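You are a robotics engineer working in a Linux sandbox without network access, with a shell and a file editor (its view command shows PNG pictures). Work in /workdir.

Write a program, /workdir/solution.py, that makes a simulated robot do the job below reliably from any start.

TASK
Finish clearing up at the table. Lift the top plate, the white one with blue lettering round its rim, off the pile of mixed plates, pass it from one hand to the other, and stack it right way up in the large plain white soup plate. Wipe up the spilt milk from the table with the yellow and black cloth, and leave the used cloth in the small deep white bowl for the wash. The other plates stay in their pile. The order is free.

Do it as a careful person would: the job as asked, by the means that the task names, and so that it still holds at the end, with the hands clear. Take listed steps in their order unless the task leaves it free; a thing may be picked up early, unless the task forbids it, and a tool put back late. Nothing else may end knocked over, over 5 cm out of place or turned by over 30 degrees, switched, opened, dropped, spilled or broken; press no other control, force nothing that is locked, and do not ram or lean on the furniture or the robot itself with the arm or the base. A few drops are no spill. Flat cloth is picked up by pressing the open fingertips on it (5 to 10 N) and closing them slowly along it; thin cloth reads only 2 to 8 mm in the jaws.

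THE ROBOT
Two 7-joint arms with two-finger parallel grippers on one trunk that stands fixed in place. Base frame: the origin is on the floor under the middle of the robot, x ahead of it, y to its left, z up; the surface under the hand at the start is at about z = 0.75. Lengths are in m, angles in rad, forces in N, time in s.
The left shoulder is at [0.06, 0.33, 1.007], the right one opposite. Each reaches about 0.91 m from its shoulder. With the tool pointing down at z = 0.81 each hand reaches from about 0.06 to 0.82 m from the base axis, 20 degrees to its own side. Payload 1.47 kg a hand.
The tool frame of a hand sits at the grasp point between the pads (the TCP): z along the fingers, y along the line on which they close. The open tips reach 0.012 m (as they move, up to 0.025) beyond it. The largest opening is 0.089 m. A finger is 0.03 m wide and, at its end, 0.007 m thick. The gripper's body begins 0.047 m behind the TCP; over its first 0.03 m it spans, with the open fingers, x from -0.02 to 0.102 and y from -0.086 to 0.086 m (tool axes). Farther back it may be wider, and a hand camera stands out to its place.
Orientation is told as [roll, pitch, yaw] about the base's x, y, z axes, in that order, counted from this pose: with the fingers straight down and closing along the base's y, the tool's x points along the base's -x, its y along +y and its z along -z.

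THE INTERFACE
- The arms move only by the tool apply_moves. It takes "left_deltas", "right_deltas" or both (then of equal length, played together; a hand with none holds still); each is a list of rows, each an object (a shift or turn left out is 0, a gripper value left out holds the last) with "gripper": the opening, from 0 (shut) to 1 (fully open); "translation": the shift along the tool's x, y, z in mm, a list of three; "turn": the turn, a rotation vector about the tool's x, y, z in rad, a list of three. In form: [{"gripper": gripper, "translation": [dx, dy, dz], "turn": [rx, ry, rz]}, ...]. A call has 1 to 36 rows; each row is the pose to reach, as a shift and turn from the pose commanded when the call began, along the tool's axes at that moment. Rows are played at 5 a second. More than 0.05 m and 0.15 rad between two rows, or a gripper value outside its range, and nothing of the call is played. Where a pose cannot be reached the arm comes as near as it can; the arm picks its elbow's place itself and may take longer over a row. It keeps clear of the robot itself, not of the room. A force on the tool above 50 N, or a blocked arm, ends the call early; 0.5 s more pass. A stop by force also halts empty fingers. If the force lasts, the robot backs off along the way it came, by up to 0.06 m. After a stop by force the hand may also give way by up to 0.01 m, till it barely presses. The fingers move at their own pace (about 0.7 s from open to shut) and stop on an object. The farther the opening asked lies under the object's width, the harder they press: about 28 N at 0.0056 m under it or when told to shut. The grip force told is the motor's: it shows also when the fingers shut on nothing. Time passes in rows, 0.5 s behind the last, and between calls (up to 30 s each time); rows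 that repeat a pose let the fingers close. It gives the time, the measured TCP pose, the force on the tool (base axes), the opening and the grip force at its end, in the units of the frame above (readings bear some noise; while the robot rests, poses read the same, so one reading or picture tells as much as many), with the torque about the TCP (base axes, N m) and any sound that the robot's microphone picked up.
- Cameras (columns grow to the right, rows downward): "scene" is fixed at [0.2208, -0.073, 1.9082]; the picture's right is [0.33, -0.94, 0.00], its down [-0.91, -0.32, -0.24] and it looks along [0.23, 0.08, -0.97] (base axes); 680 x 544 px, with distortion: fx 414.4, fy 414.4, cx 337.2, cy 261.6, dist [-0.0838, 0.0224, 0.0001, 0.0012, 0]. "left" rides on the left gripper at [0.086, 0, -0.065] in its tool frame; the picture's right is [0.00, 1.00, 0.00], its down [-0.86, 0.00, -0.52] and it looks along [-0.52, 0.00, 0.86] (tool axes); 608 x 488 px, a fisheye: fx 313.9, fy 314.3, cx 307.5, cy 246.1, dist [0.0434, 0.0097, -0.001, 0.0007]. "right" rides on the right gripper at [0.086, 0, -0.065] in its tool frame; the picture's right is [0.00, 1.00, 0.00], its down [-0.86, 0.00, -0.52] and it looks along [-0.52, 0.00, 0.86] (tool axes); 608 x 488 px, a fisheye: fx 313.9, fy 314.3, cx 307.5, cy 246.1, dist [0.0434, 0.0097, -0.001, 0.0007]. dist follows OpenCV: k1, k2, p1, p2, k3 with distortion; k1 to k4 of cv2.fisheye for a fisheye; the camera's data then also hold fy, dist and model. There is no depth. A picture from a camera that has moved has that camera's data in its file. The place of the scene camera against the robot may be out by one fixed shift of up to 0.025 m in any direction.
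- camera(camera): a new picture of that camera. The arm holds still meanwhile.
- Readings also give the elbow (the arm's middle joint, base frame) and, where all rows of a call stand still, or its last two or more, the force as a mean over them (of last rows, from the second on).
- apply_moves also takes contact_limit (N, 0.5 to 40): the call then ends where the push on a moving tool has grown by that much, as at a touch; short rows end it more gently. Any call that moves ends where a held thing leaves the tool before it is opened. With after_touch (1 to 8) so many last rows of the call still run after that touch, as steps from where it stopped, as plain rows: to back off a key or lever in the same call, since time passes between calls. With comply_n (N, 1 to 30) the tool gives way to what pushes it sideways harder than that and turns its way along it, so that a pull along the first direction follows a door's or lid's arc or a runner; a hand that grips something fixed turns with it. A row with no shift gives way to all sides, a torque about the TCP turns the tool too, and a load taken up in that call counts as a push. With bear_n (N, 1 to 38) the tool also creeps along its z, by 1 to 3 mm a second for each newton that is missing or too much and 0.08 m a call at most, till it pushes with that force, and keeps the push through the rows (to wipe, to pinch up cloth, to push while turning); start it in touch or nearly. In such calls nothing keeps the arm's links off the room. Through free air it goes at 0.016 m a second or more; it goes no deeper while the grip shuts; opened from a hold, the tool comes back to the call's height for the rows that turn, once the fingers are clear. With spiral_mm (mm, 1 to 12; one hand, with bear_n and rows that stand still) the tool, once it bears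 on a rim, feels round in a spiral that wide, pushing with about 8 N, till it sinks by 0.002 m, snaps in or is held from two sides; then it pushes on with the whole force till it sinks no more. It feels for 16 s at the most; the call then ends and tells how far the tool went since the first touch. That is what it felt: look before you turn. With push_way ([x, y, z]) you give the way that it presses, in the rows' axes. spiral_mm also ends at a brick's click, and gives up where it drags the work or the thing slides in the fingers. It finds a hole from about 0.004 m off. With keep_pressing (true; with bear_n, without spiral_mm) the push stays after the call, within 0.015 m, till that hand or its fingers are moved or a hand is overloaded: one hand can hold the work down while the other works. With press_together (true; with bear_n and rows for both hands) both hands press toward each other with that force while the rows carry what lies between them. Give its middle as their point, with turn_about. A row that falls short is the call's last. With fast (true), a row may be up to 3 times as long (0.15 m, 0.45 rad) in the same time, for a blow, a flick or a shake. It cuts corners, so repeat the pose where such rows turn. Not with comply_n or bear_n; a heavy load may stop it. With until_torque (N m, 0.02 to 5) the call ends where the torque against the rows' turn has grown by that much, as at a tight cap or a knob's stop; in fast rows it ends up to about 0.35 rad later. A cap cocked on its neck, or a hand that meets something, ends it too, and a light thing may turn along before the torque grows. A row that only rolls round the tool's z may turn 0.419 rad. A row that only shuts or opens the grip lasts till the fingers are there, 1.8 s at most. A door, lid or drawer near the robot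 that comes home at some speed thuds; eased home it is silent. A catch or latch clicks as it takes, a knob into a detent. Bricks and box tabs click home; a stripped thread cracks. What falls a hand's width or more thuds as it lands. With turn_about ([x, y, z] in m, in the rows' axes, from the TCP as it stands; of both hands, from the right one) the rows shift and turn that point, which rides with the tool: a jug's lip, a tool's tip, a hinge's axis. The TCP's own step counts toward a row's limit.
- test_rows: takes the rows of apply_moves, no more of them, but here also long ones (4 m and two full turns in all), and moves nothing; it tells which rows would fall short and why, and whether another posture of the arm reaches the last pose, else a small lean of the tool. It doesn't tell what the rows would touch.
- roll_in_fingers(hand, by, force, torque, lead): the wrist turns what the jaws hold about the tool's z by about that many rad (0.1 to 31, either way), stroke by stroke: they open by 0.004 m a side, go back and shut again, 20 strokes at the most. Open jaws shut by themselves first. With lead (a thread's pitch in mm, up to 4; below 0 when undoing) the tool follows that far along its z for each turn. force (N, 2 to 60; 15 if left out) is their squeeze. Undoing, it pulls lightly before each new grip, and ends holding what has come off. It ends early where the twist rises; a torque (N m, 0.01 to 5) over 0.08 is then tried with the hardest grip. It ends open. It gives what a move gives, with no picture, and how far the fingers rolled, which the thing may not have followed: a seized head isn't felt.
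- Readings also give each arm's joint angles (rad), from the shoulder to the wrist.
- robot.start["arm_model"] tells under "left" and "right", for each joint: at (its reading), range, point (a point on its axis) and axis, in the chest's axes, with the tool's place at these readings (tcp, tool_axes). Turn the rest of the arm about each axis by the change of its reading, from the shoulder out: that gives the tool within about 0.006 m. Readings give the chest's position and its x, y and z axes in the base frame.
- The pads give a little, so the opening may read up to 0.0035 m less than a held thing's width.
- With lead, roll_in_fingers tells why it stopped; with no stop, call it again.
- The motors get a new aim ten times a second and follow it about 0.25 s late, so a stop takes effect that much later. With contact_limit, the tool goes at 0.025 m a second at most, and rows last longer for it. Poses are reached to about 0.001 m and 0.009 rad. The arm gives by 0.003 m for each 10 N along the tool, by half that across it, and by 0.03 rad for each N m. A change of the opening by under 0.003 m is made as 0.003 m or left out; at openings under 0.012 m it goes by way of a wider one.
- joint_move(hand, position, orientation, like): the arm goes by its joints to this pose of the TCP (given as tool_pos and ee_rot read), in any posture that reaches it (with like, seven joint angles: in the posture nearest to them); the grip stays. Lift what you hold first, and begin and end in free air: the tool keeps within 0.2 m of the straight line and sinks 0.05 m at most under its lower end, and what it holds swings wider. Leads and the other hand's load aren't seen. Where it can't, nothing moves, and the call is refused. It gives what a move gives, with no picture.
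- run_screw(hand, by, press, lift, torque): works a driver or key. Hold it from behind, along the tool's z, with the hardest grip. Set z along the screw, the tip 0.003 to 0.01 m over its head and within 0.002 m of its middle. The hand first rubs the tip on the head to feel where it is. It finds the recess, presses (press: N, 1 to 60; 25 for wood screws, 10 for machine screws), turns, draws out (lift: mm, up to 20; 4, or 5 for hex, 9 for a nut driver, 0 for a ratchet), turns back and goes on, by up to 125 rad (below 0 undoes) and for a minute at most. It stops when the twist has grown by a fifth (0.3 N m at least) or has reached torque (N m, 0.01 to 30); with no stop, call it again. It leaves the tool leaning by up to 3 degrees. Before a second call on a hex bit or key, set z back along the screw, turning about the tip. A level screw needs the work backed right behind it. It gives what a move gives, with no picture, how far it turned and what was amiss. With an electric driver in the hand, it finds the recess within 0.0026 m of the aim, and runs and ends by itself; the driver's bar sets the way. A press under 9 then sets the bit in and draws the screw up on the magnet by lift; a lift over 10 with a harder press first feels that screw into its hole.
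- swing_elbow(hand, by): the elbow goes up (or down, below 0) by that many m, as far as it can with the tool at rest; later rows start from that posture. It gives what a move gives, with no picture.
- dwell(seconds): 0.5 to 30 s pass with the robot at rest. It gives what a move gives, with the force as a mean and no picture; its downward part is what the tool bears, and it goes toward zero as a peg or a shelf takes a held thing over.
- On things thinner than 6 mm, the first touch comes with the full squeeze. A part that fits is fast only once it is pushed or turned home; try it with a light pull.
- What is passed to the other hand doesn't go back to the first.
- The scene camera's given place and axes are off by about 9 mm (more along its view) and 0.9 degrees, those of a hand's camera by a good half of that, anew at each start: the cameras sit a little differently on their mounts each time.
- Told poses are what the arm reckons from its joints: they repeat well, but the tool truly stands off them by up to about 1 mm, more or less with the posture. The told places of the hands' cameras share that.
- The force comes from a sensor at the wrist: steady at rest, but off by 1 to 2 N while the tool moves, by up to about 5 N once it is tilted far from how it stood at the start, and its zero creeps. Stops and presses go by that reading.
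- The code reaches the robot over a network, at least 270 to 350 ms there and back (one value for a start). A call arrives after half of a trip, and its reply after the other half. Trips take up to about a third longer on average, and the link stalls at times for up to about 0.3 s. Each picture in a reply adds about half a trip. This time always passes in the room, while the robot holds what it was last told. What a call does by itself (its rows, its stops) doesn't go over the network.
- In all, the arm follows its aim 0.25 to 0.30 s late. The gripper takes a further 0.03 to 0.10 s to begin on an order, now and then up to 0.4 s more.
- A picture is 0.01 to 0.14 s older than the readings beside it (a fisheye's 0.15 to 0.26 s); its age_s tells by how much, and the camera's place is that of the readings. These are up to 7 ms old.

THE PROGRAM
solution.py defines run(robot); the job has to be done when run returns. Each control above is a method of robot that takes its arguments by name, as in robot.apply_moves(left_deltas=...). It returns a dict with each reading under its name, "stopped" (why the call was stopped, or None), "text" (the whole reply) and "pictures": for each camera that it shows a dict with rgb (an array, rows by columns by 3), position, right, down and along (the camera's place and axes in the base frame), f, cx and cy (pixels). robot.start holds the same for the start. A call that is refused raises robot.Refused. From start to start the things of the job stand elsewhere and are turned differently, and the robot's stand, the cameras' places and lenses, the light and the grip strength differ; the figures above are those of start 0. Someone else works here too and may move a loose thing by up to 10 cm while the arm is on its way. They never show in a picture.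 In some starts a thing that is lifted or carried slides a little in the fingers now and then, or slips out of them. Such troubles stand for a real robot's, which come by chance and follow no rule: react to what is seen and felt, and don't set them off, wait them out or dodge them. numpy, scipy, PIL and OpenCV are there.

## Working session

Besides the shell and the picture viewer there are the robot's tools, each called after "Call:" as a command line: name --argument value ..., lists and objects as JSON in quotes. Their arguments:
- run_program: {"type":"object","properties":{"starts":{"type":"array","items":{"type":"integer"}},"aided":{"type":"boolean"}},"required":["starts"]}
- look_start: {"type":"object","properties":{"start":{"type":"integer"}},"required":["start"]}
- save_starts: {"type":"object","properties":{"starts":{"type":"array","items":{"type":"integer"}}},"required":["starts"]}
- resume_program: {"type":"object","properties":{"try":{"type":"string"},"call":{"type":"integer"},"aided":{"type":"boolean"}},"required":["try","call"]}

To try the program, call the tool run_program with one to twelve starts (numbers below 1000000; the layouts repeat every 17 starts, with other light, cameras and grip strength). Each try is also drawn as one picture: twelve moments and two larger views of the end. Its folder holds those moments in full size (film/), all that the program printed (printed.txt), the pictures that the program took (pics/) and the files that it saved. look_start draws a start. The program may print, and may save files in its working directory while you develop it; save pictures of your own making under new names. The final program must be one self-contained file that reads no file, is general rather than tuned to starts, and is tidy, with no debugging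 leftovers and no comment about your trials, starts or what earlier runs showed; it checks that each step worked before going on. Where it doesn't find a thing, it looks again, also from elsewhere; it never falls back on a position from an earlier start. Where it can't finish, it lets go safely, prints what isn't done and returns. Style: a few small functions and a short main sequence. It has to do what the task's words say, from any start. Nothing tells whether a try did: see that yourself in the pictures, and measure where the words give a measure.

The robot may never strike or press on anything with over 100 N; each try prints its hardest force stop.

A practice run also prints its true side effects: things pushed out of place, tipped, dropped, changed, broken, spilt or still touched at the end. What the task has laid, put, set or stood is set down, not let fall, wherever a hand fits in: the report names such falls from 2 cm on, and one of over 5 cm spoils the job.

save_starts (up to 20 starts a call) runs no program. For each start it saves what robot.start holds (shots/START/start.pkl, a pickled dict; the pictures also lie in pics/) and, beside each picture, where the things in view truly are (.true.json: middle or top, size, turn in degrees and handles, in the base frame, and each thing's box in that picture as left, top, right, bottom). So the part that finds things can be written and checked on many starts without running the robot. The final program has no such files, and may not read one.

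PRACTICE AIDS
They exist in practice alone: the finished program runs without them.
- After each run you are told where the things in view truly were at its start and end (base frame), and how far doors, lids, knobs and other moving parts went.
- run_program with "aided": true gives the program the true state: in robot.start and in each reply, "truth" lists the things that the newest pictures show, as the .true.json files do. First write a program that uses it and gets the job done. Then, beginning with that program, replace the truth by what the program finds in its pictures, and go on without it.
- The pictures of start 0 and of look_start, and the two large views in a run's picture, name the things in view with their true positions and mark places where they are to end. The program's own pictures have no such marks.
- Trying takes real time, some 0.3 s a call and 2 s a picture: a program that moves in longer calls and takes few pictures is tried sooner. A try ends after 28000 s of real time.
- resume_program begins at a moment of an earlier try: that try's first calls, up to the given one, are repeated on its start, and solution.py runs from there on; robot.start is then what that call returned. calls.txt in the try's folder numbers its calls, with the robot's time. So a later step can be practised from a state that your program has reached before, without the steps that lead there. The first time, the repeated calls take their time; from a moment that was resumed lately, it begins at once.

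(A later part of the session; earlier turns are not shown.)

Call:
run_program --starts '[1,2,5,7,9,11,13,14]' --aided true

```text
start 1: the program ran to its end; ended at 108 s after 60 calls; force stops 0; side effects: none; picture: runs/007_start1/film.png
truly, at the start (base frame, m): lettered plate middle [0.832, 0.437, 0.821], turned -90.0 degrees; large soup plate middle [0.84, 0.01, 0.769], turned 160.0 degrees; microfibre cloth middle [0.665, -0.087, 0.768], its own corners [[0.556, -0.054, 0.755], [0.665, -0.09, 0.753], [0.713, -0.127, 0.753], [0.667, -0.09, 0.791]], 31% lying open; cereal bowl middle [0.455, -0.288, 0.784], turned -132.0 degrees; hanging loop middle [0.704, -0.155, 0.753]
truly, at the end (base frame, m): lettered plate middle [0.841, 0.006, 0.776], turned -107.0 degrees; large soup plate middle [0.84, 0.009, 0.769], turned 160.0 degrees; microfibre cloth middle [0.665, -0.087, 0.768], its own corners [[0.556, -0.054, 0.755], [0.665, -0.09, 0.753], [0.713, -0.127, 0.753], [0.667, -0.09, 0.791]], 31% lying open; cereal bowl middle [0.455, -0.288, 0.784], turned -132.0 degrees; hanging loop middle [0.704, -0.155, 0.753]; room door middle [1.068, 0.046, 1.002], turned to 0.0 degrees (shut 0.0, open 85.0); flowered plate middle [0.832, 0.437, 0.813], turned -79.0 degrees; ribbed plate middle [0.831, 0.437, 0.806], turned -115.0 degrees; ribbed plate middle [0.831, 0.438, 0.8], turned -50.0 degrees; plastic plate middle [0.83, 0.439, 0.794], turned -90.0 degrees
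truly, parts that move: room door turns from 0 (shut) to 85 (open) degrees: 0 at the start, 0 to 0 on the way, 0 at the end; door handle turns from 0 (shut) to 40 (open) degrees: -0 at the start, -0 to -0 on the way, -0 at the end
.5  2.4  1.9  1.1 -1. ] stop None 
 73.8 open: plate [0.641, 0.118, 0.877] tilt 1 [0.857, 0.897] tip r 0.0807 dz 0.0072 w 0.0038 gf 26.6 FL [-0.7, -1.9, 1.8] FR [0.1, -0.2, -0.2] q [-0.3  0.5  0.8  2.1  2.6  0.4 -1.6] stop None 
 76.3 out: plate [0.641, 0.118, 0.877] tilt 1 [0.857, 0.897] tip r 0.0807 dz 0.0072 w 0.0038 gf 26.3 FL [-0.7, -2.2, 1.5] FR [-0.1, -0.1, -0.2] q [-0.3  0.5  0.8  2.1  2.6  0.4 -1.6] stop None 
 78.5 seen: plate [0.641, 0.118, 0.877] tilt 1 [0.857, 0.897] tip r 0.0807 dz 0.0071 w 0.0038 gf 26.2 FL [-0.2, -1.3, 2.0] FR [-0.2, -0.1, 0.0] q [-0.3  0.5  0.8  2.1  2.6  0.4 -1.6] stop None 
 85.9 over: plate [0.84, 0.011, 0.852] tilt 1 [0.833, 0.871] tip r 0.0812 dz 0.0073 w 0.0038 gf 26.5 FL [-0.8, -0.3, 1.2] FR [0.4, -0.4, -0.2] q [-0.2  1.2  0.5  0.9  0.9  0.9 -0.3] stop None 
 89.6 low: plate [0.841, 0.01, 0.798] tilt 0 [0.78, 0.817] tip r 0.0806 dz 0.0073 w 0.0038 gf 26.0 FL [-0.4, -0.3, 1.6] FR [0.2, -0.1, -0.2] q [-0.1  1.4  0.5  0.8  0.9  0.9 -0.4] stop None 
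 93.8 down: plate [0.841, 0.01, 0.783] tilt 1 [0.764, 0.802] tip r 0.0808 dz 0.0071 w 0.0038 gf 26.2 FL [-0.4, -0.7, 1.3] FR [1.4, 0.6, 1.2] q [-0.1  1.4  0.5  0.8  0.9  1.  -0.4] stop stopped in row 16 (right hand): the force on the tool changed by as much as was asked; the commanded pose now lies on the row's line, as far along as the tool got 
 95.8 open: plate [0.841, 0.01, 0.779] tilt 4 [0.752, 0.806] tip r 0.0790 dz -0.0022 w 0.0134 gf 0.0 FL [-0.6, -0.6, 1.7] FR [1.6, 1.9, 1.5] q [-0.1  1.4  0.5  0.8  0.9  1.  -0.4] stop None 
 98.0 out: plate [0.841, 0.008, 0.779] tilt 4 [0.753, 0.805] tip r 0.0893 dz -0.0056 w 0.0134 gf 0.1 FL [-0.4, -0.8, 1.5] FR [0.5, 2.6, 1.5] q [-0.2  1.4  0.5  0.8  0.9  1.  -0.4] stop None 
100.4 out: plate [0.84, 0.006, 0.776] tilt 0 [0.758, 0.794] tip r 0.0978 dz -0.0127 w 0.0141 gf 0.1 FL [-0.4, -0.4, 1.8] FR [0.7, 0.1, 0.6] q [-0.2  1.3  0.5  0.9  0.9  1.  -0.4] stop None 
102.8 out: plate [0.841, 0.006, 0.776] tilt 0 [0.758, 0.794] tip r 0.1112 dz -0.0144 w 0.0141 gf 0.0 FL [-0.4, -0.6, 1.8] FR [0.0, 0.0, -0.5] q [-0.2  1.3  0.5  0.9  0.9  1.  -0.4] stop None 
104.5 out: plate [0.841, 0.006, 0.776] tilt 0 [0.758, 0.794] tip r 0.1201 dz -0.0207 w 0.0141 gf 0.1 FL [-0.5, -0.6, 1.8] FR [-0.3, 0.1, -0.5] q [-0.2  1.3  0.5  1.   1.   1.  -0.5] stop None 
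106.5 end: plate [0.841, 0.006, 0.776] tilt 0 [0.758, 0.794] tip r 0.1708 dz -0.1356 w 0.0141 gf 0.0 FL [-0.3, -0.6, 1.6] FR [0.2, -0.3, -0.2] q [-0.4  1.   0.5  1.1  0.9  1.1 -0.4] stop None

start 2: the program ran to its end; ended at 105 s after 60 calls; force stops 0; side effects: none; picture: runs/007_start2/film.png
truly, at the start (base frame, m): lettered plate middle [0.832, 0.287, 0.821], turned -90.0 degrees; large soup plate middle [0.84, -0.14, 0.769], turned 160.0 degrees; microfibre cloth middle [0.665, -0.237, 0.768], its own corners [[0.556, -0.204, 0.755], [0.665, -0.24, 0.753], [0.713, -0.277, 0.753], [0.667, -0.24, 0.791]], 31% lying open; cereal bowl middle [0.326, -0.264, 0.784], turned -130.0 degrees; hanging loop middle [0.704, -0.305, 0.753]
truly, at the end (base frame, m): lettered plate middle [0.838, -0.143, 0.776], turned -104.0 degrees; large soup plate middle [0.84, -0.14, 0.769], turned 160.0 degrees; microfibre cloth middle [0.665, -0.237, 0.768], its own corners [[0.556, -0.204, 0.755], [0.665, -0.24, 0.753], [0.713, -0.277, 0.753], [0.667, -0.24, 0.791]], 31% lying open; cereal bowl middle [0.326, -0.264, 0.784], turned -130.0 degrees; hanging loop middle [0.704, -0.305, 0.753]; room door middle [1.068, -0.104, 1.002], turned to 0.0 degrees (shut 0.0, open 85.0); flowered plate middle [0.832, 0.286, 0.813], turned -78.0 degrees; ribbed plate middle [0.831, 0.287, 0.806], turned -115.0 degrees; ribbed plate middle [0.83, 0.288, 0.8], turned -50.0 degrees; plastic plate middle [0.83, 0.289, 0.794], turned -90.0 degrees; glazed plate middle [0.831, 0.288, 0.784], turned -15.0 degrees; glazed plate middle [0.831, 0.288, 0.775], turned -70.0 degrees; door handle middle [1.068, 0.181, 1.03], turned to -0.0 degrees (shut 0.0, open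 40.0); small soup plate middle [0.832, 0.287, 0.766], turned -90.0 degrees
truly, parts that move: room door turns from 0 (shut) to 85 (open) degrees: 0 at the start, 0 to 0 on the way, 0 at the end; door handle turns from 0 (shut) to 40 (open) degrees: -0 at the start, -0 to -0 on the way, -0 at the end
  2.4  1.9  1.  -1. ] stop None 
 68.2 open: plate [0.64, 0.118, 0.879] tilt 2 [0.857, 0.9] tip r 0.0808 dz 0.0060 w 0.004 gf 20.2 FL [1.5, 0.0, -4.2] FR [-1.4, -0.9, -0.4] q [-0.3  0.5  0.9  2.1  2.6  0.4 -1.6] stop None 
 70.6 out: plate [0.64, 0.118, 0.879] tilt 2 [0.857, 0.9] tip r 0.0808 dz 0.0060 w 0.004 gf 19.5 FL [1.6, 0.0, -4.1] FR [-1.4, -0.7, -0.4] q [-0.3  0.5  0.9  2.1  2.6  0.4 -1.6] stop None 
 72.7 seen: plate [0.64, 0.118, 0.879] tilt 2 [0.857, 0.9] tip r 0.0807 dz 0.0060 w 0.004 gf 20.5 FL [1.2, -0.2, -3.3] FR [-1.5, -0.8, -0.5] q [-0.3  0.5  0.9  2.1  2.6  0.4 -1.6] stop None 
 83.7 over: plate [0.839, -0.141, 0.853] tilt 1 [0.833, 0.874] tip r 0.0806 dz 0.0057 w 0.004 gf 20.3 FL [1.2, 0.2, -2.9] FR [-1.7, -0.7, -0.6] q [-0.5  1.   0.6  1.3  1.1  0.9 -0.5] stop None 
 87.3 low: plate [0.841, -0.14, 0.798] tilt 1 [0.778, 0.818] tip r 0.0806 dz 0.0067 w 0.004 gf 20.3 FL [1.2, 0.0, -2.9] FR [-1.5, -1.1, -1.0] q [-0.4  1.2  0.5  1.2  1.1  0.9 -0.6] stop None 
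 91.5 down: plate [0.841, -0.139, 0.783] tilt 1 [0.762, 0.803] tip r 0.0806 dz 0.0065 w 0.004 gf 20.9 FL [1.1, 0.1, -3.0] FR [-0.8, 0.2, -0.2] q [-0.4  1.2  0.5  1.2  1.1  0.9 -0.6] stop stopped in row 17 (right hand): the force on the tool changed by as much as was asked; the commanded pose now lies on the row's line, as far along as the tool got 
 93.5 open: plate [0.841, -0.14, 0.779] tilt 4 [0.753, 0.805] tip r 0.0789 dz -0.0023 w 0.0137 gf 0.1 FL [1.2, 0.0, -2.9] FR [-0.5, 1.2, 0.3] q [-0.4  1.2  0.5  1.2  1.1  0.9 -0.6] stop None 
 95.7 out: plate [0.84, -0.142, 0.779] tilt 4 [0.753, 0.804] tip r 0.0888 dz -0.0060 w 0.0137 gf 0.1 FL [1.2, 0.0, -2.9] FR [-0.8, 1.3, 0.1] q [-0.5  1.2  0.5  1.2  1.1  0.9 -0.6] stop None 
 98.2 out: plate [0.838, -0.143, 0.776] tilt 0 [0.758, 0.794] tip r 0.0974 dz -0.0121 w 0.0139 gf 0.1 FL [1.1, 0.0, -2.9] FR [-2.0, -0.9, -0.1] q [-0.5  1.1  0.5  1.3  1.1  0.9 -0.6] stop None 
100.0 out: plate [0.838, -0.143, 0.776] tilt 0 [0.758, 0.794] tip r 0.1103 dz -0.0160 w 0.0139 gf 0.1 FL [1.2, -0.1, -2.9] FR [-1.7, -0.6, -0.7] q [-0.5  1.1  0.5  1.3  1.1  0.9 -0.6] stop None 
101.7 out: plate [0.838, -0.143, 0.776] tilt 0 [0.758, 0.794] tip r 0.1198 dz -0.0186 w 0.0139 gf 0.1 FL [1.2, 0.0, -2.8] FR [-1.6, -0.5, -0.8] q [-0.5  1.1  0.5  1.3  1.1  0.9 -0.6] stop None 
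103.7 end: plate [0.838, -0.143, 0.776] tilt 0 [0.758, 0.794] tip r 0.1705 dz -0.1369 w 0.0139 gf 0.1 FL [1.2, 0.1, -3.0] FR [-1.8, -0.5, -0.7] q [-0.7  0.8  0.5  1.4  1.   1.1 -0.5] stop None

start 5: the program ran to its end; ended at 111 s after 60 calls; force stops 0; side effects: none; picture: runs/007_start5/film.png
truly, at the start (base frame, m): lettered plate middle [0.832, 0.237, 0.821], turned -90.0 degrees; large soup plate middle [0.84, -0.19, 0.769], turned 160.0 degrees; microfibre cloth middle [0.665, -0.287, 0.768], its own corners [[0.556, -0.254, 0.755], [0.665, -0.29, 0.753], [0.713, -0.327, 0.753], [0.667, -0.29, 0.791]], 31% lying open; cereal bowl middle [0.374, -0.306, 0.784], turned -44.0 degrees
truly, at the end (base frame, m): lettered plate middle [0.845, -0.183, 0.776], turned -73.0 degrees; large soup plate middle [0.84, -0.191, 0.769], turned 160.0 degrees; microfibre cloth middle [0.665, -0.287, 0.768], its own corners [[0.556, -0.254, 0.755], [0.665, -0.29, 0.753], [0.713, -0.327, 0.753], [0.667, -0.29, 0.791]], 31% lying open; cereal bowl middle [0.374, -0.306, 0.784], turned -44.0 degrees; hanging loop middle [0.704, -0.355, 0.753]; room door middle [1.068, -0.154, 1.002], turned to 0.0 degrees (shut 0.0, open 85.0); flowered plate middle [0.83, 0.233, 0.813], turned -69.0 degrees; ribbed plate middle [0.831, 0.233, 0.806], turned -106.0 degrees; ribbed plate middle [0.831, 0.234, 0.8], turned -42.0 degrees; plastic plate middle [0.831, 0.235, 0.794], turned -82.0 degrees; glazed plate middle [0.831, 0.235, 0.784], turned -11.0 degrees; glazed plate middle [0.831, 0.237, 0.775], turned -69.0 degrees; door handle middle [1.068, 0.131, 1.03], turned to -0.0 degrees (shut 0.0, open 40.0); small soup plate middle [0.832, 0.237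, 0.766], turned -90.0 degrees
truly, parts that move: room door turns from 0 (shut) to 85 (open) degrees: 0 at the start, 0 to 0 on the way, 0 at the end; door handle turns from 0 (shut) to 40 (open) degrees: -0 at the start, -0 to -0 on the way, -0 at the end
op None 
 73.4 shut: plate [0.835, 0.24, 0.821] tilt 0 [0.803, 0.84] tip r 0.2505 dz -0.0536 w 0.0 gf 22.6 FL [1.8, 0.8, 1.1] FR [-1.6, -0.7, 0.5] q [ 0.1  0.2 -0.1  2.4  1.9  1.  -1. ] stop None 
 75.0 open: plate [0.835, 0.24, 0.821] tilt 0 [0.803, 0.839] tip r 0.0967 dz 0.0025 w 0.004 gf 26.4 FL [1.8, 0.7, 1.1] FR [-1.7, -0.9, 0.5] q [ 0.3  1.3  0.7  0.9  1.6  0.1 -0.8] stop None 
 77.2 out: plate [0.836, 0.24, 0.821] tilt 0 [0.803, 0.839] tip r 0.0973 dz 0.0025 w 0.004 gf 26.2 FL [2.0, 0.6, 1.0] FR [-1.6, -1.2, 0.7] q [ 0.3  1.3  0.7  0.9  1.6  0.1 -0.9] stop None 
 79.5 seen: plate [0.836, 0.24, 0.821] tilt 0 [0.803, 0.839] tip r 0.0972 dz 0.0024 w 0.004 gf 25.7 FL [1.6, 0.4, 0.9] FR [-1.2, -0.7, 0.3] q [ 0.3  1.3  0.7  0.9  1.6  0.1 -0.9] stop None 
 90.3 over: plate [0.818, -0.197, 0.809] tilt 25 [0.733, 0.886] tip r 0.0836 dz -0.0389 w 0.004 gf 26.9 FL [1.5, 0.6, 1.1] FR [-0.9, -1.2, -0.8] q [-0.5  1.   0.5  1.4  1.1  0.9 -0.6] stop None 
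 93.3 low: plate [0.841, -0.185, 0.806] tilt 20 [0.74, 0.871] tip r 0.0886 dz -0.0303 w 0.0036 gf 25.6 FL [1.3, 0.3, 1.1] FR [-1.8, -0.9, -0.7] q [-0.5  1.1  0.5  1.2  1.1  1.  -0.5] stop None 
 99.2 down: plate [0.846, -0.181, 0.791] tilt 10 [0.748, 0.834] tip r 0.0955 dz -0.0157 w 0.0036 gf 25.9 FL [1.2, 0.4, 1.0] FR [-1.4, -2.0, -0.7] q [-0.5  1.1  0.5  1.2  1.1  0.9 -0.5] stop None 
101.2 open: plate [0.846, -0.181, 0.791] tilt 10 [0.748, 0.834] tip r 0.0945 dz -0.0203 w 0.014 gf 1.0 FL [1.3, 0.3, 1.1] FR [-1.8, -1.1, -0.8] q [-0.5  1.1  0.5  1.2  1.1  0.9 -0.5] stop None 
103.3 out: plate [0.845, -0.183, 0.776] tilt 0 [0.758, 0.794] tip r 0.1035 dz -0.0399 w 0.014 gf 0.1 FL [1.2, 0.3, 1.0] FR [-0.9, -0.8, 0.7] q [-0.5  1.1  0.5  1.2  1.1  1.  -0.5] stop None 
105.0 out: plate [0.845, -0.183, 0.776] tilt 0 [0.758, 0.794] tip r 0.1152 dz -0.0429 w 0.014 gf 0.0 FL [1.2, 0.4, 1.0] FR [-1.4, -0.8, 1.0] q [-0.5  1.1  0.5  1.2  1.1  1.  -0.6] stop None 
106.6 out: plate [0.845, -0.183, 0.776] tilt 0 [0.758, 0.794] tip r 0.1255 dz -0.0471 w 0.014 gf 0.0 FL [1.3, 0.4, 1.1] FR [-0.8, -0.5, 0.8] q [-0.5  1.   0.5  1.3  1.1  1.  -0.5] stop None 
108.4 out: plate [0.845, -0.183, 0.776] tilt 0 [0.758, 0.794] tip r 0.1377 dz -0.0503 w 0.014 gf 0.1 FL [1.2, 0.3, 1.0] FR [-0.6, -0.6, 0.6] q [-0.6  1.   0.5  1.3  1.1  1.  -0.6] stop None 
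110.2 end: plate [0.845, -0.183, 0.776] tilt 0 [0.758, 0.794] tip r 0.1870 dz -0.1671 w 0.014 gf 0.0 FL [1.2, 0.2, 1.0] FR [-1.5, -0.1, 1.0] q [-0.7  0.8  0.5  1.4  1.1  1.1 -0.4] stop None

start 7: the program ran to its end; ended at 100 s after 60 calls; force stops 0; side effects: none; picture: runs/007_start7/film.png
truly, at the start (base frame, m): lettered plate middle [0.832, 0.387, 0.821], turned -90.0 degrees; large soup plate middle [0.84, -0.04, 0.769], turned 160.0 degrees; microfibre cloth middle [0.665, -0.137, 0.768], its own corners [[0.556, -0.104, 0.755], [0.665, -0.14, 0.753], [0.713, -0.177, 0.753], [0.667, -0.14, 0.791]], 31% lying open; cereal bowl middle [0.327, -0.378, 0.784], turned 76.0 degrees; hanging loop middle [0.704, -0.205, 0.753]
truly, at the end (base frame, m): lettered plate middle [0.839, -0.043, 0.776], turned -104.0 degrees; large soup plate middle [0.84, -0.041, 0.769], turned 160.0 degrees; microfibre cloth middle [0.665, -0.137, 0.768], its own corners [[0.556, -0.104, 0.755], [0.665, -0.14, 0.753], [0.713, -0.177, 0.753], [0.667, -0.14, 0.791]], 31% lying open; cereal bowl middle [0.327, -0.378, 0.784], turned 76.0 degrees; hanging loop middle [0.704, -0.205, 0.753]; room door middle [1.068, -0.004, 1.002], turned to 0.0 degrees (shut 0.0, open 85.0); flowered plate middle [0.832, 0.386, 0.813], turned -78.0 degrees; ribbed plate middle [0.832, 0.387, 0.806], turned -115.0 degrees; ribbed plate middle [0.831, 0.387, 0.8], turned -50.0 degrees; plastic plate middle [0.831, 0.389, 0.794], turned -90.0 degrees; glazed plate middle [0.831, 0.388, 0.784], turned -15.0 degrees; glazed plate middle [0.831, 0.388, 0.775], turned -70.0 degrees
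truly, parts that move: room door turns from 0 (shut) to 85 (open) degrees: 0 at the start, 0 to 0 on the way, 0 at the end; door handle turns from 0 (shut) to 40 (open) degrees: -0 at the start, -0 to -0 on the way, -0 at the end
.1  2.4  1.9  1.  -1. ] stop None 
 67.0 open: plate [0.643, 0.118, 0.879] tilt 1 [0.859, 0.898] tip r 0.0802 dz 0.0071 w 0.004 gf 26.5 FL [1.7, -1.0, -1.1] FR [-0.1, -0.6, 0.2] q [-0.3  0.5  0.8  2.   2.6  0.4 -1.6] stop None 
 69.5 out: plate [0.643, 0.118, 0.879] tilt 1 [0.859, 0.898] tip r 0.0802 dz 0.0071 w 0.004 gf 26.3 FL [1.7, -1.3, -0.9] FR [-0.3, -0.5, 0.5] q [-0.3  0.5  0.8  2.   2.6  0.4 -1.6] stop None 
 71.5 seen: plate [0.643, 0.118, 0.879] tilt 1 [0.859, 0.898] tip r 0.0802 dz 0.0071 w 0.004 gf 26.2 FL [1.1, -0.9, -0.9] FR [-0.6, -0.5, 0.1] q [-0.3  0.5  0.8  2.   2.6  0.4 -1.6] stop None 
 79.3 over: plate [0.841, -0.036, 0.849] tilt 1 [0.83, 0.868] tip r 0.0851 dz 0.0054 w 0.004 gf 26.0 FL [1.5, -1.2, -0.8] FR [0.2, -0.4, 0.5] q [-0.3  1.1  0.5  1.1  1.   0.9 -0.4] stop None 
 82.9 low: plate [0.841, -0.04, 0.798] tilt 1 [0.779, 0.817] tip r 0.0847 dz 0.0052 w 0.004 gf 26.4 FL [1.2, -0.6, -0.9] FR [0.1, -0.4, 0.3] q [-0.3  1.3  0.5  1.   1.   0.9 -0.5] stop None 
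 87.3 down: plate [0.84, -0.04, 0.781] tilt 1 [0.761, 0.801] tip r 0.0848 dz 0.0049 w 0.004 gf 26.0 FL [1.2, -0.6, -0.8] FR [-0.2, 0.1, 2.0] q [-0.2  1.3  0.5  1.   1.   0.9 -0.5] stop stopped in row 18 (right hand): the force on the tool changed by as much as was asked; the commanded pose now lies on the row's line, as far along as the tool got 
 89.2 open: plate [0.84, -0.039, 0.779] tilt 4 [0.753, 0.805] tip r 0.0840 dz -0.0029 w 0.0136 gf 0.1 FL [1.3, -0.4, -0.7] FR [2.3, 1.2, 2.4] q [-0.2  1.3  0.5  1.   1.   0.9 -0.5] stop None 
 91.5 out: plate [0.84, -0.041, 0.779] tilt 3 [0.753, 0.804] tip r 0.0931 dz -0.0067 w 0.0136 gf 0.1 FL [1.3, -0.6, -0.7] FR [0.8, 2.7, 2.2] q [-0.3  1.3  0.5  1.   1.   0.9 -0.5] stop None 
 93.3 out: plate [0.839, -0.043, 0.776] tilt 0 [0.758, 0.794] tip r 0.1050 dz -0.0121 w 0.0141 gf 0.1 FL [1.1, -0.7, -0.8] FR [0.3, -0.2, 0.4] q [-0.3  1.2  0.5  1.   1.   1.  -0.5] stop None 
 94.9 out: plate [0.839, -0.043, 0.776] tilt 0 [0.758, 0.794] tip r 0.1136 dz -0.0175 w 0.0141 gf 0.1 FL [1.3, -0.6, -0.9] FR [0.3, -0.4, 0.3] q [-0.3  1.2  0.5  1.1  1.   1.  -0.5] stop None 
 96.8 out: plate [0.839, -0.043, 0.776] tilt 0 [0.758, 0.794] tip r 0.1266 dz -0.0193 w 0.0141 gf 0.0 FL [1.3, -0.8, -0.8] FR [0.1, -0.3, 0.3] q [-0.3  1.2  0.5  1.1  1.   1.  -0.5] stop None 
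 98.6 end: plate [0.839, -0.043, 0.776] tilt 0 [0.758, 0.794] tip r 0.1750 dz -0.1368 w 0.0141 gf 0.1 FL [1.3, -0.7, -0.9] FR [0.2, -0.4, 0.3] q [-0.5  0.9  0.5  1.3  1.   1.1 -0.4] stop None

start 9: the program ran to its end; ended at 101 s after 60 calls; force stops 0; side effects: none; picture: runs/007_start9/film.png
truly, at the start (base frame, m): lettered plate middle [0.832, 0.337, 0.821], turned -90.0 degrees; large soup plate middle [0.84, -0.09, 0.769], turned 160.0 degrees; microfibre cloth middle [0.665, -0.187, 0.768], its own corners [[0.556, -0.154, 0.755], [0.665, -0.19, 0.753], [0.713, -0.227, 0.753], [0.667, -0.19, 0.791]], 31% lying open; cereal bowl middle [0.358, -0.274, 0.784], turned -175.0 degrees; hanging loop middle [0.704, -0.255, 0.753]
truly, at the end (base frame, m): lettered plate middle [0.839, -0.094, 0.776], turned -103.0 degrees; large soup plate middle [0.84, -0.09, 0.769], turned 160.0 degrees; microfibre cloth middle [0.665, -0.187, 0.768], its own corners [[0.556, -0.154, 0.755], [0.665, -0.19, 0.753], [0.713, -0.227, 0.753], [0.667, -0.19, 0.791]], 31% lying open; cereal bowl middle [0.358, -0.274, 0.784], turned -175.0 degrees; hanging loop middle [0.704, -0.255, 0.753]; room door middle [1.068, -0.054, 1.002], turned to 0.0 degrees (shut 0.0, open 85.0); flowered plate middle [0.832, 0.336, 0.813], turned -78.0 degrees; ribbed plate middle [0.831, 0.337, 0.806], turned -115.0 degrees; ribbed plate middle [0.83, 0.338, 0.8], turned -50.0 degrees; plastic plate middle [0.83, 0.339, 0.794], turned -90.0 degrees; glazed plate middle [0.831, 0.338, 0.784], turned -15.0 degrees; glazed plate middle [0.831, 0.338, 0.775], turned -70.0 degrees; small soup plate middle [0.832, 0.337, 0.766], turned -90.0 degrees; door handle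 middle [1.068, 0.231, 1.03], turned to -0.0 degrees (shut 0.0, open 40.0)
truly, parts that move: room door turns from 0 (shut) to 85 (open) degrees: 0 at the start, 0 to 0 on the way, 0 at the end; door handle turns from 0 (shut) to 40 (open) degrees: -0 at the start, -0 to -0 on the way, -0 at the end
  1.9  1.  -1. ] stop None 
 67.5 open: plate [0.643, 0.117, 0.878] tilt 1 [0.858, 0.898] tip r 0.0804 dz 0.0069 w 0.0035 gf 26.5 FL [1.4, -0.2, -0.9] FR [-0.8, -0.4, -0.4] q [-0.3  0.6  0.9  2.   2.6  0.4 -1.6] stop None 
 69.8 out: plate [0.643, 0.117, 0.878] tilt 1 [0.857, 0.898] tip r 0.0803 dz 0.0068 w 0.0041 gf 25.8 FL [1.4, -0.5, -0.9] FR [-0.8, -0.7, -0.4] q [-0.3  0.6  0.9  2.   2.6  0.4 -1.6] stop None 
 72.0 seen: plate [0.643, 0.117, 0.878] tilt 1 [0.857, 0.898] tip r 0.0803 dz 0.0068 w 0.0041 gf 25.7 FL [0.9, 0.0, -0.7] FR [-0.6, -0.5, -0.2] q [-0.3  0.6  0.9  2.   2.6  0.4 -1.6] stop None 
 80.7 over: plate [0.842, -0.088, 0.851] tilt 1 [0.832, 0.87] tip r 0.0825 dz 0.0063 w 0.0035 gf 26.1 FL [0.7, 0.1, -0.4] FR [-0.4, -0.4, -0.5] q [-0.4  1.1  0.6  1.2  1.   0.9 -0.5] stop None 
 84.1 low: plate [0.84, -0.09, 0.797] tilt 1 [0.778, 0.817] tip r 0.0821 dz 0.0060 w 0.0035 gf 25.7 FL [0.5, 0.2, -0.4] FR [-1.1, -0.3, -0.1] q [-0.4  1.2  0.6  1.1  1.   0.9 -0.5] stop None 
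 88.4 down: plate [0.841, -0.089, 0.783] tilt 1 [0.763, 0.802] tip r 0.0823 dz 0.0066 w 0.0035 gf 26.6 FL [0.5, 0.1, -0.4] FR [1.0, 0.8, -0.3] q [-0.4  1.2  0.5  1.1  1.   0.9 -0.5] stop stopped in row 17 (right hand): the force on the tool changed by as much as was asked; the commanded pose now lies on the row's line, as far along as the tool got 
 90.3 open: plate [0.84, -0.089, 0.779] tilt 4 [0.753, 0.805] tip r 0.0808 dz -0.0026 w 0.0135 gf 0.2 FL [0.4, 0.2, -0.4] FR [0.5, 1.5, 0.8] q [-0.4  1.2  0.6  1.1  1.   0.9 -0.5] stop None 
 92.5 out: plate [0.84, -0.092, 0.779] tilt 3 [0.753, 0.804] tip r 0.0908 dz -0.0062 w 0.0135 gf 0.0 FL [0.5, 0.1, -0.4] FR [0.2, 1.3, 0.2] q [-0.4  1.2  0.6  1.1  1.   0.9 -0.5] stop None 
 94.1 out: plate [0.839, -0.094, 0.776] tilt 0 [0.758, 0.794] tip r 0.0990 dz -0.0133 w 0.014 gf 0.1 FL [0.4, 0.1, -0.5] FR [-0.8, -0.2, -0.1] q [-0.4  1.2  0.6  1.2  1.   0.9 -0.6] stop None 
 95.8 out: plate [0.839, -0.094, 0.776] tilt 0 [0.758, 0.794] tip r 0.1098 dz -0.0160 w 0.014 gf 0.0 FL [0.5, 0.2, -0.4] FR [-0.5, -0.6, -0.2] q [-0.4  1.2  0.6  1.2  1.   0.9 -0.6] stop None 
 97.6 out: plate [0.839, -0.094, 0.776] tilt 0 [0.758, 0.794] tip r 0.1220 dz -0.0191 w 0.014 gf 0.0 FL [0.4, 0.1, -0.4] FR [-0.8, -0.4, -0.1] q [-0.5  1.2  0.6  1.2  1.   0.9 -0.6] stop None 
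 99.5 end: plate [0.839, -0.094, 0.776] tilt 0 [0.758, 0.794] tip r 0.1711 dz -0.1360 w 0.014 gf 0.2 FL [0.5, 0.1, -0.4] FR [-0.4, -0.1, 0.5] q [-0.6  0.9  0.6  1.3  1.   1.  -0.4] stop None

start 11: the program ran to its end; ended at 104 s after 60 calls; force stops 0; side effects: none; picture: runs/007_start11/film.png
truly, at the start (base frame, m): lettered plate middle [0.832, 0.237, 0.821], turned -90.0 degrees; large soup plate middle [0.84, -0.19, 0.769], turned 160.0 degrees; microfibre cloth middle [0.665, -0.287, 0.768], its own corners [[0.556, -0.254, 0.755], [0.665, -0.29, 0.753], [0.713, -0.327, 0.753], [0.667, -0.29, 0.791]], 31% lying open; cereal bowl middle [0.31, -0.465, 0.784], turned -173.0 degrees; hanging loop middle [0.704, -0.355, 0.753]
truly, at the end (base frame, m): lettered plate middle [0.839, -0.195, 0.776], turned -104.0 degrees; large soup plate middle [0.84, -0.19, 0.769], turned 160.0 degrees; microfibre cloth middle [0.665, -0.287, 0.768], its own corners [[0.556, -0.254, 0.755], [0.665, -0.29, 0.753], [0.713, -0.327, 0.753], [0.667, -0.29, 0.791]], 31% lying open; cereal bowl middle [0.31, -0.465, 0.784], turned -173.0 degrees; hanging loop middle [0.704, -0.355, 0.753]; room door middle [1.068, -0.154, 1.002], turned to 0.0 degrees (shut 0.0, open 85.0); flowered plate middle [0.832, 0.236, 0.813], turned -78.0 degrees; ribbed plate middle [0.831, 0.237, 0.806], turned -115.0 degrees; ribbed plate middle [0.83, 0.238, 0.8], turned -50.0 degrees; plastic plate middle [0.83, 0.239, 0.794], turned -90.0 degrees; glazed plate middle [0.831, 0.238, 0.784], turned -15.0 degrees; glazed plate middle [0.831, 0.238, 0.775], turned -70.0 degrees; door handle middle [1.068, 0.131, 1.03], turned to -0.0 degrees (shut 0.0, open 40.0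); small soup plate middle [0.832, 0.237, 0.766], turned -90.0 degrees
truly, parts that move: room door turns from 0 (shut) to 85 (open) degrees: 0 at the start, 0 to 0 on the way, 0 at the end; door handle turns from 0 (shut) to 40 (open) degrees: -0 at the start, -0 to -0 on the way, -0 at the end
.1  0.2 -0.1  2.4  1.9  1.  -1. ] stop None 
 66.6 open: plate [0.642, 0.118, 0.878] tilt 1 [0.858, 0.898] tip r 0.0810 dz 0.0065 w 0.0039 gf 26.6 FL [-0.5, -0.4, 0.3] FR [0.2, 0.1, 0.5] q [-0.3  0.6  0.9  2.   2.6  0.4 -1.6] stop None 
 69.0 out: plate [0.642, 0.118, 0.878] tilt 1 [0.858, 0.898] tip r 0.0810 dz 0.0065 w 0.0039 gf 25.7 FL [-1.0, -0.3, 0.4] FR [0.1, 0.1, 0.5] q [-0.3  0.6  0.9  2.   2.6  0.4 -1.6] stop None 
 71.3 seen: plate [0.642, 0.118, 0.878] tilt 1 [0.858, 0.898] tip r 0.0809 dz 0.0065 w 0.0039 gf 26.5 FL [-0.2, -0.1, 0.4] FR [0.3, 0.2, 0.2] q [-0.3  0.6  0.9  2.   2.6  0.4 -1.6] stop None 
 81.6 over: plate [0.839, -0.189, 0.85] tilt 1 [0.831, 0.87] tip r 0.0809 dz 0.0065 w 0.0039 gf 26.1 FL [-0.5, -0.3, 0.3] FR [0.1, 0.3, 0.3] q [-0.5  1.   0.6  1.3  1.1  0.9 -0.5] stop None 
 85.9 low: plate [0.841, -0.19, 0.799] tilt 0 [0.781, 0.818] tip r 0.0814 dz 0.0070 w 0.0039 gf 26.9 FL [-0.4, -0.3, -0.1] FR [0.3, 0.3, 0.4] q [-0.5  1.1  0.6  1.3  1.1  0.9 -0.6] stop None 
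 90.2 down: plate [0.842, -0.189, 0.784] tilt 1 [0.764, 0.803] tip r 0.0817 dz 0.0076 w 0.0039 gf 26.3 FL [-0.3, -0.1, 0.2] FR [1.6, 1.2, 0.2] q [-0.5  1.2  0.5  1.3  1.1  0.9 -0.6] stop stopped in row 17 (right hand): the force on the tool changed by as much as was asked; the commanded pose now lies on the row's line, as far along as the tool got 
 92.1 open: plate [0.841, -0.19, 0.779] tilt 4 [0.753, 0.805] tip r 0.0799 dz -0.0026 w 0.0136 gf 0.0 FL [-0.3, -0.2, 0.1] FR [1.2, 1.5, 1.2] q [-0.5  1.2  0.6  1.3  1.1  0.9 -0.6] stop None 
 94.2 out: plate [0.84, -0.192, 0.779] tilt 4 [0.753, 0.804] tip r 0.0893 dz -0.0060 w 0.014 gf 0.0 FL [-0.3, -0.1, 0.2] FR [0.6, 1.5, 0.5] q [-0.6  1.1  0.6  1.3  1.1  0.9 -0.6] stop None 
 96.7 out: plate [0.839, -0.195, 0.776] tilt 0 [0.758, 0.794] tip r 0.0976 dz -0.0124 w 0.0136 gf 0.0 FL [-0.2, -0.2, 0.3] FR [0.1, 0.2, 1.2] q [-0.6  1.1  0.6  1.3  1.1  0.9 -0.6] stop None 
 98.5 out: plate [0.839, -0.195, 0.776] tilt 0 [0.758, 0.794] tip r 0.1085 dz -0.0160 w 0.014 gf 0.0 FL [-0.1, -0.2, 0.1] FR [0.3, 0.2, 0.3] q [-0.6  1.1  0.5  1.3  1.1  0.9 -0.6] stop None 
100.4 out: plate [0.839, -0.195, 0.776] tilt 0 [0.758, 0.794] tip r 0.1205 dz -0.0206 w 0.014 gf 0.0 FL [-0.3, -0.1, 0.1] FR [0.2, 0.0, 0.1] q [-0.6  1.1  0.5  1.3  1.1  0.9 -0.6] stop None 
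102.4 end: plate [0.839, -0.195, 0.776] tilt 0 [0.758, 0.794] tip r 0.1699 dz -0.1367 w 0.014 gf 0.0 FL [-0.4, 0.4, 0.4] FR [0.2, 0.1, 0.6] q [-0.7  0.8  0.6  1.5  1.   1.  -0.5] stop None

start 13: the program ran to its end; ended at 109 s after 60 calls; force stops 0; side effects: none; picture: runs/007_start13/film.png
truly, at the start (base frame, m): lettered plate middle [0.882, 0.287, 0.821], turned -90.0 degrees; large soup plate middle [0.89, -0.14, 0.769], turned 160.0 degrees; microfibre cloth middle [0.715, -0.237, 0.768], its own corners [[0.606, -0.204, 0.755], [0.715, -0.24, 0.753], [0.763, -0.277, 0.753], [0.717, -0.24, 0.791]], 31% lying open; cereal bowl middle [0.5, -0.333, 0.784], turned -151.0 degrees; hanging loop middle [0.754, -0.305, 0.753]
truly, at the end (base frame, m): lettered plate middle [0.888, -0.145, 0.776], turned -106.0 degrees; large soup plate middle [0.89, -0.141, 0.769], turned 160.0 degrees; microfibre cloth middle [0.715, -0.237, 0.768], its own corners [[0.606, -0.204, 0.755], [0.715, -0.24, 0.753], [0.763, -0.277, 0.753], [0.717, -0.24, 0.791]], 31% lying open; cereal bowl middle [0.5, -0.333, 0.784], turned -151.0 degrees; hanging loop middle [0.754, -0.305, 0.753]; room door middle [1.118, -0.104, 1.002], turned to 0.0 degrees (shut 0.0, open 85.0); flowered plate middle [0.882, 0.286, 0.813], turned -78.0 degrees; ribbed plate middle [0.881, 0.287, 0.806], turned -115.0 degrees; ribbed plate middle [0.88, 0.288, 0.8], turned -50.0 degrees; plastic plate middle [0.88, 0.289, 0.794], turned -90.0 degrees; glazed plate middle [0.881, 0.288, 0.784], turned -15.0 degrees; glazed plate middle [0.881, 0.288, 0.775], turned -70.0 degrees; small soup plate middle [0.882, 0.287, 0.766], turned -90.0 degrees; door handle middle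 [1.118, 0.181, 1.03], turned to -0.0 degrees (shut 0.0, open 40.0)
truly, parts that move: room door turns from 0 (shut) to 85 (open) degrees: 0 at the start, 0 to 0 on the way, 0 at the end; door handle turns from 0 (shut) to 40 (open) degrees: -0 at the start, -0 to -0 on the way, -0 at the end
 1.9  1.1 -1. ] stop None 
 71.7 open: plate [0.639, 0.119, 0.877] tilt 1 [0.857, 0.898] tip r 0.0800 dz 0.0067 w 0.0036 gf 23.8 FL [0.5, -1.6, -0.3] FR [-0.4, 1.2, 0.0] q [-0.3  0.5  0.9  2.1  2.6  0.4 -1.6] stop None 
 74.0 out: plate [0.639, 0.118, 0.878] tilt 1 [0.857, 0.898] tip r 0.0793 dz 0.0074 w 0.0036 gf 24.5 FL [0.6, -1.8, -0.8] FR [-0.2, 1.2, 0.0] q [-0.3  0.5  0.9  2.1  2.6  0.4 -1.6] stop None 
 76.2 seen: plate [0.639, 0.119, 0.877] tilt 1 [0.857, 0.898] tip r 0.0800 dz 0.0064 w 0.0036 gf 23.3 FL [0.6, -1.6, -1.0] FR [-0.3, 1.2, 0.1] q [-0.3  0.5  0.9  2.1  2.6  0.4 -1.6] stop None 
 86.5 over: plate [0.891, -0.139, 0.852] tilt 1 [0.833, 0.872] tip r 0.0804 dz 0.0071 w 0.0036 gf 23.5 FL [0.3, -1.7, -0.7] FR [-1.0, 1.3, -0.4] q [-0.3  1.2  0.5  0.9  1.   1.  -0.3] stop None 
 90.2 low: plate [0.89, -0.14, 0.798] tilt 1 [0.778, 0.817] tip r 0.0793 dz 0.0074 w 0.0036 gf 24.1 FL [0.5, -1.6, -0.4] FR [-1.0, 1.2, 0.0] q [-0.3  1.4  0.5  0.8  1.   1.  -0.4] stop None 
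 94.5 down: plate [0.891, -0.14, 0.784] tilt 1 [0.765, 0.803] tip r 0.0800 dz 0.0076 w 0.0036 gf 23.9 FL [0.4, -1.2, -0.4] FR [-1.1, 1.9, 0.8] q [-0.3  1.4  0.5  0.8  1.   1.  -0.4] stop stopped in row 17 (right hand): the force on the tool changed by as much as was asked; the commanded pose now lies on the row's line, as far along as the tool got 
 96.5 open: plate [0.89, -0.141, 0.779] tilt 4 [0.753, 0.806] tip r 0.0775 dz -0.0021 w 0.0137 gf 0.1 FL [0.4, -1.3, -0.2] FR [0.4, 3.5, 1.5] q [-0.3  1.4  0.5  0.8  1.   1.  -0.4] stop None 
 98.7 out: plate [0.889, -0.143, 0.779] tilt 4 [0.753, 0.805] tip r 0.0869 dz -0.0055 w 0.0137 gf 0.1 FL [0.4, -1.3, -0.3] FR [0.6, 3.7, 1.2] q [-0.3  1.4  0.5  0.8  1.   1.  -0.4] stop None 
101.1 out: plate [0.888, -0.145, 0.776] tilt 0 [0.758, 0.794] tip r 0.0965 dz -0.0126 w 0.0141 gf 0.4 FL [0.4, -1.0, -0.4] FR [-0.8, 0.3, -0.4] q [-0.4  1.3  0.5  0.9  1.   1.  -0.4] stop None 
103.5 out: plate [0.888, -0.145, 0.776] tilt 0 [0.758, 0.794] tip r 0.1073 dz -0.0150 w 0.0141 gf 0.0 FL [0.5, -1.2, -0.4] FR [-0.4, 1.3, 0.1] q [-0.4  1.3  0.5  0.9  1.   1.  -0.4] stop None 
105.4 out: plate [0.888, -0.145, 0.776] tilt 0 [0.758, 0.794] tip r 0.1189 dz -0.0193 w 0.0141 gf 0.1 FL [0.4, -1.3, -0.4] FR [-0.5, 1.2, -0.6] q [-0.4  1.3  0.5  1.   1.   1.  -0.5] stop None 
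107.4 end: plate [0.888, -0.145, 0.776] tilt 0 [0.758, 0.794] tip r 0.1694 dz -0.1353 w 0.0141 gf 0.1 FL [0.5, -0.9, -0.6] FR [-0.7, 1.0, 0.0] q [-0.5  1.   0.5  1.1  1.   1.1 -0.4] stop None

start 14: the program ran to its end; ended at 108 s after 60 calls; force stops 0; side effects: none; picture: runs/007_start14/film.png
truly, at the start (base frame, m): lettered plate middle [0.882, 0.337, 0.821], turned -90.0 degrees; large soup plate middle [0.89, -0.09, 0.769], turned 160.0 degrees; microfibre cloth middle [0.715, -0.187, 0.768], its own corners [[0.606, -0.154, 0.755], [0.715, -0.19, 0.753], [0.763, -0.227, 0.753], [0.717, -0.19, 0.791]], 31% lying open; cereal bowl middle [0.402, -0.143, 0.784], turned -93.0 degrees; hanging loop middle [0.754, -0.255, 0.753]
truly, at the end (base frame, m): lettered plate middle [0.889, -0.094, 0.776], turned -105.0 degrees; large soup plate middle [0.89, -0.091, 0.769], turned 160.0 degrees; microfibre cloth middle [0.715, -0.187, 0.768], its own corners [[0.606, -0.154, 0.755], [0.715, -0.19, 0.753], [0.763, -0.227, 0.753], [0.717, -0.19, 0.791]], 31% lying open; cereal bowl middle [0.402, -0.143, 0.784], turned -93.0 degrees; hanging loop middle [0.754, -0.255, 0.753]; room door middle [1.118, -0.054, 1.002], turned to 0.0 degrees (shut 0.0, open 85.0); flowered plate middle [0.881, 0.336, 0.813], turned -78.0 degrees; ribbed plate middle [0.881, 0.337, 0.806], turned -115.0 degrees; ribbed plate middle [0.88, 0.338, 0.8], turned -50.0 degrees; plastic plate middle [0.88, 0.339, 0.794], turned -90.0 degrees; glazed plate middle [0.881, 0.338, 0.784], turned -15.0 degrees; glazed plate middle [0.881, 0.338, 0.775], turned -70.0 degrees; small soup plate middle [0.882, 0.337, 0.766], turned -90.0 degrees
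truly, parts that move: room door turns from 0 (shut) to 85 (open) degrees: 0 at the start, 0 to 0 on the way, 0 at the end; door handle turns from 0 (shut) to 40 (open) degrees: -0 at the start, -0 to -0 on the way, -0 at the end
2.4  2.   1.  -1. ] stop None 
 72.9 open: plate [0.642, 0.119, 0.879] tilt 1 [0.858, 0.899] tip r 0.0817 dz 0.0063 w 0.0035 gf 25.5 FL [-1.1, 0.7, 1.3] FR [1.8, -0.7, -1.4] q [-0.3  0.5  0.9  2.   2.6  0.4 -1.6] stop None 
 75.4 out: plate [0.642, 0.119, 0.879] tilt 1 [0.858, 0.899] tip r 0.0817 dz 0.0062 w 0.0035 gf 26.0 FL [-0.9, 0.6, 1.4] FR [1.8, -0.4, -1.5] q [-0.3  0.5  0.9  2.   2.6  0.4 -1.6] stop None 
 77.7 seen: plate [0.642, 0.119, 0.879] tilt 1 [0.858, 0.899] tip r 0.0816 dz 0.0063 w 0.0035 gf 26.7 FL [-0.9, 0.5, 0.6] FR [2.1, -0.6, -1.5] q [-0.3  0.5  0.9  2.   2.6  0.4 -1.6] stop None 
 87.2 over: plate [0.891, -0.089, 0.853] tilt 1 [0.834, 0.873] tip r 0.0814 dz 0.0058 w 0.0035 gf 26.0 FL [-1.0, -0.1, 0.3] FR [1.9, 0.0, -1.4] q [-0.2  1.3  0.5  0.7  0.9  1.  -0.3] stop None 
 90.8 low: plate [0.891, -0.09, 0.798] tilt 1 [0.778, 0.817] tip r 0.0807 dz 0.0064 w 0.0035 gf 26.2 FL [-1.5, -0.2, 0.6] FR [1.7, 0.0, -1.7] q [-0.2  1.5  0.5  0.6  0.9  1.  -0.3] stop None 
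 95.0 down: plate [0.891, -0.09, 0.783] tilt 1 [0.764, 0.803] tip r 0.0807 dz 0.0061 w 0.0035 gf 26.3 FL [-1.2, -0.3, 0.8] FR [2.5, 0.7, -1.2] q [-0.2  1.5  0.5  0.5  0.9  1.  -0.3] stop stopped in row 17 (right hand): the force on the tool changed by as much as was asked; the commanded pose now lies on the row's line, as far along as the tool got 
 97.0 open: plate [0.89, -0.09, 0.779] tilt 4 [0.753, 0.805] tip r 0.0795 dz -0.0030 w 0.0134 gf 0.1 FL [-1.4, -0.2, 0.6] FR [1.3, 1.4, 0.2] q [-0.2  1.5  0.5  0.6  0.9  1.  -0.3] stop None 
 99.2 out: plate [0.89, -0.093, 0.779] tilt 4 [0.753, 0.804] tip r 0.0898 dz -0.0067 w 0.0134 gf 0.0 FL [-0.9, -0.1, 0.6] FR [3.0, 2.2, -0.5] q [-0.2  1.4  0.5  0.7  0.9  1.  -0.3] stop None 
101.0 out: plate [0.889, -0.094, 0.776] tilt 0 [0.758, 0.794] tip r 0.0982 dz -0.0127 w 0.0141 gf 0.1 FL [-1.0, 0.1, 0.6] FR [1.6, 0.1, -1.5] q [-0.3  1.4  0.5  0.7  0.9  1.  -0.3] stop None 
103.0 out: plate [0.889, -0.094, 0.776] tilt 0 [0.758, 0.794] tip r 0.1096 dz -0.0169 w 0.0141 gf 0.1 FL [-1.1, -0.1, 0.6] FR [1.3, 0.1, -1.9] q [-0.3  1.4  0.5  0.8  0.9  1.  -0.4] stop None 
104.8 out: plate [0.889, -0.094, 0.776] tilt 0 [0.758, 0.794] tip r 0.1214 dz -0.0216 w 0.0141 gf 0.0 FL [-1.2, -0.2, 0.5] FR [1.7, 0.0, -1.5] q [-0.3  1.3  0.5  0.8  0.9  1.  -0.4] stop None 
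106.8 end: plate [0.889, -0.094, 0.776] tilt 0 [0.758, 0.794] tip r 0.1709 dz -0.1349 w 0.0141 gf 0.2 FL [-1.2, -0.4, 0.8] FR [2.1, 0.0, -1.6] q [-0.5  1.1  0.5  1.   0.9  1.1 -0.3] stop None
```

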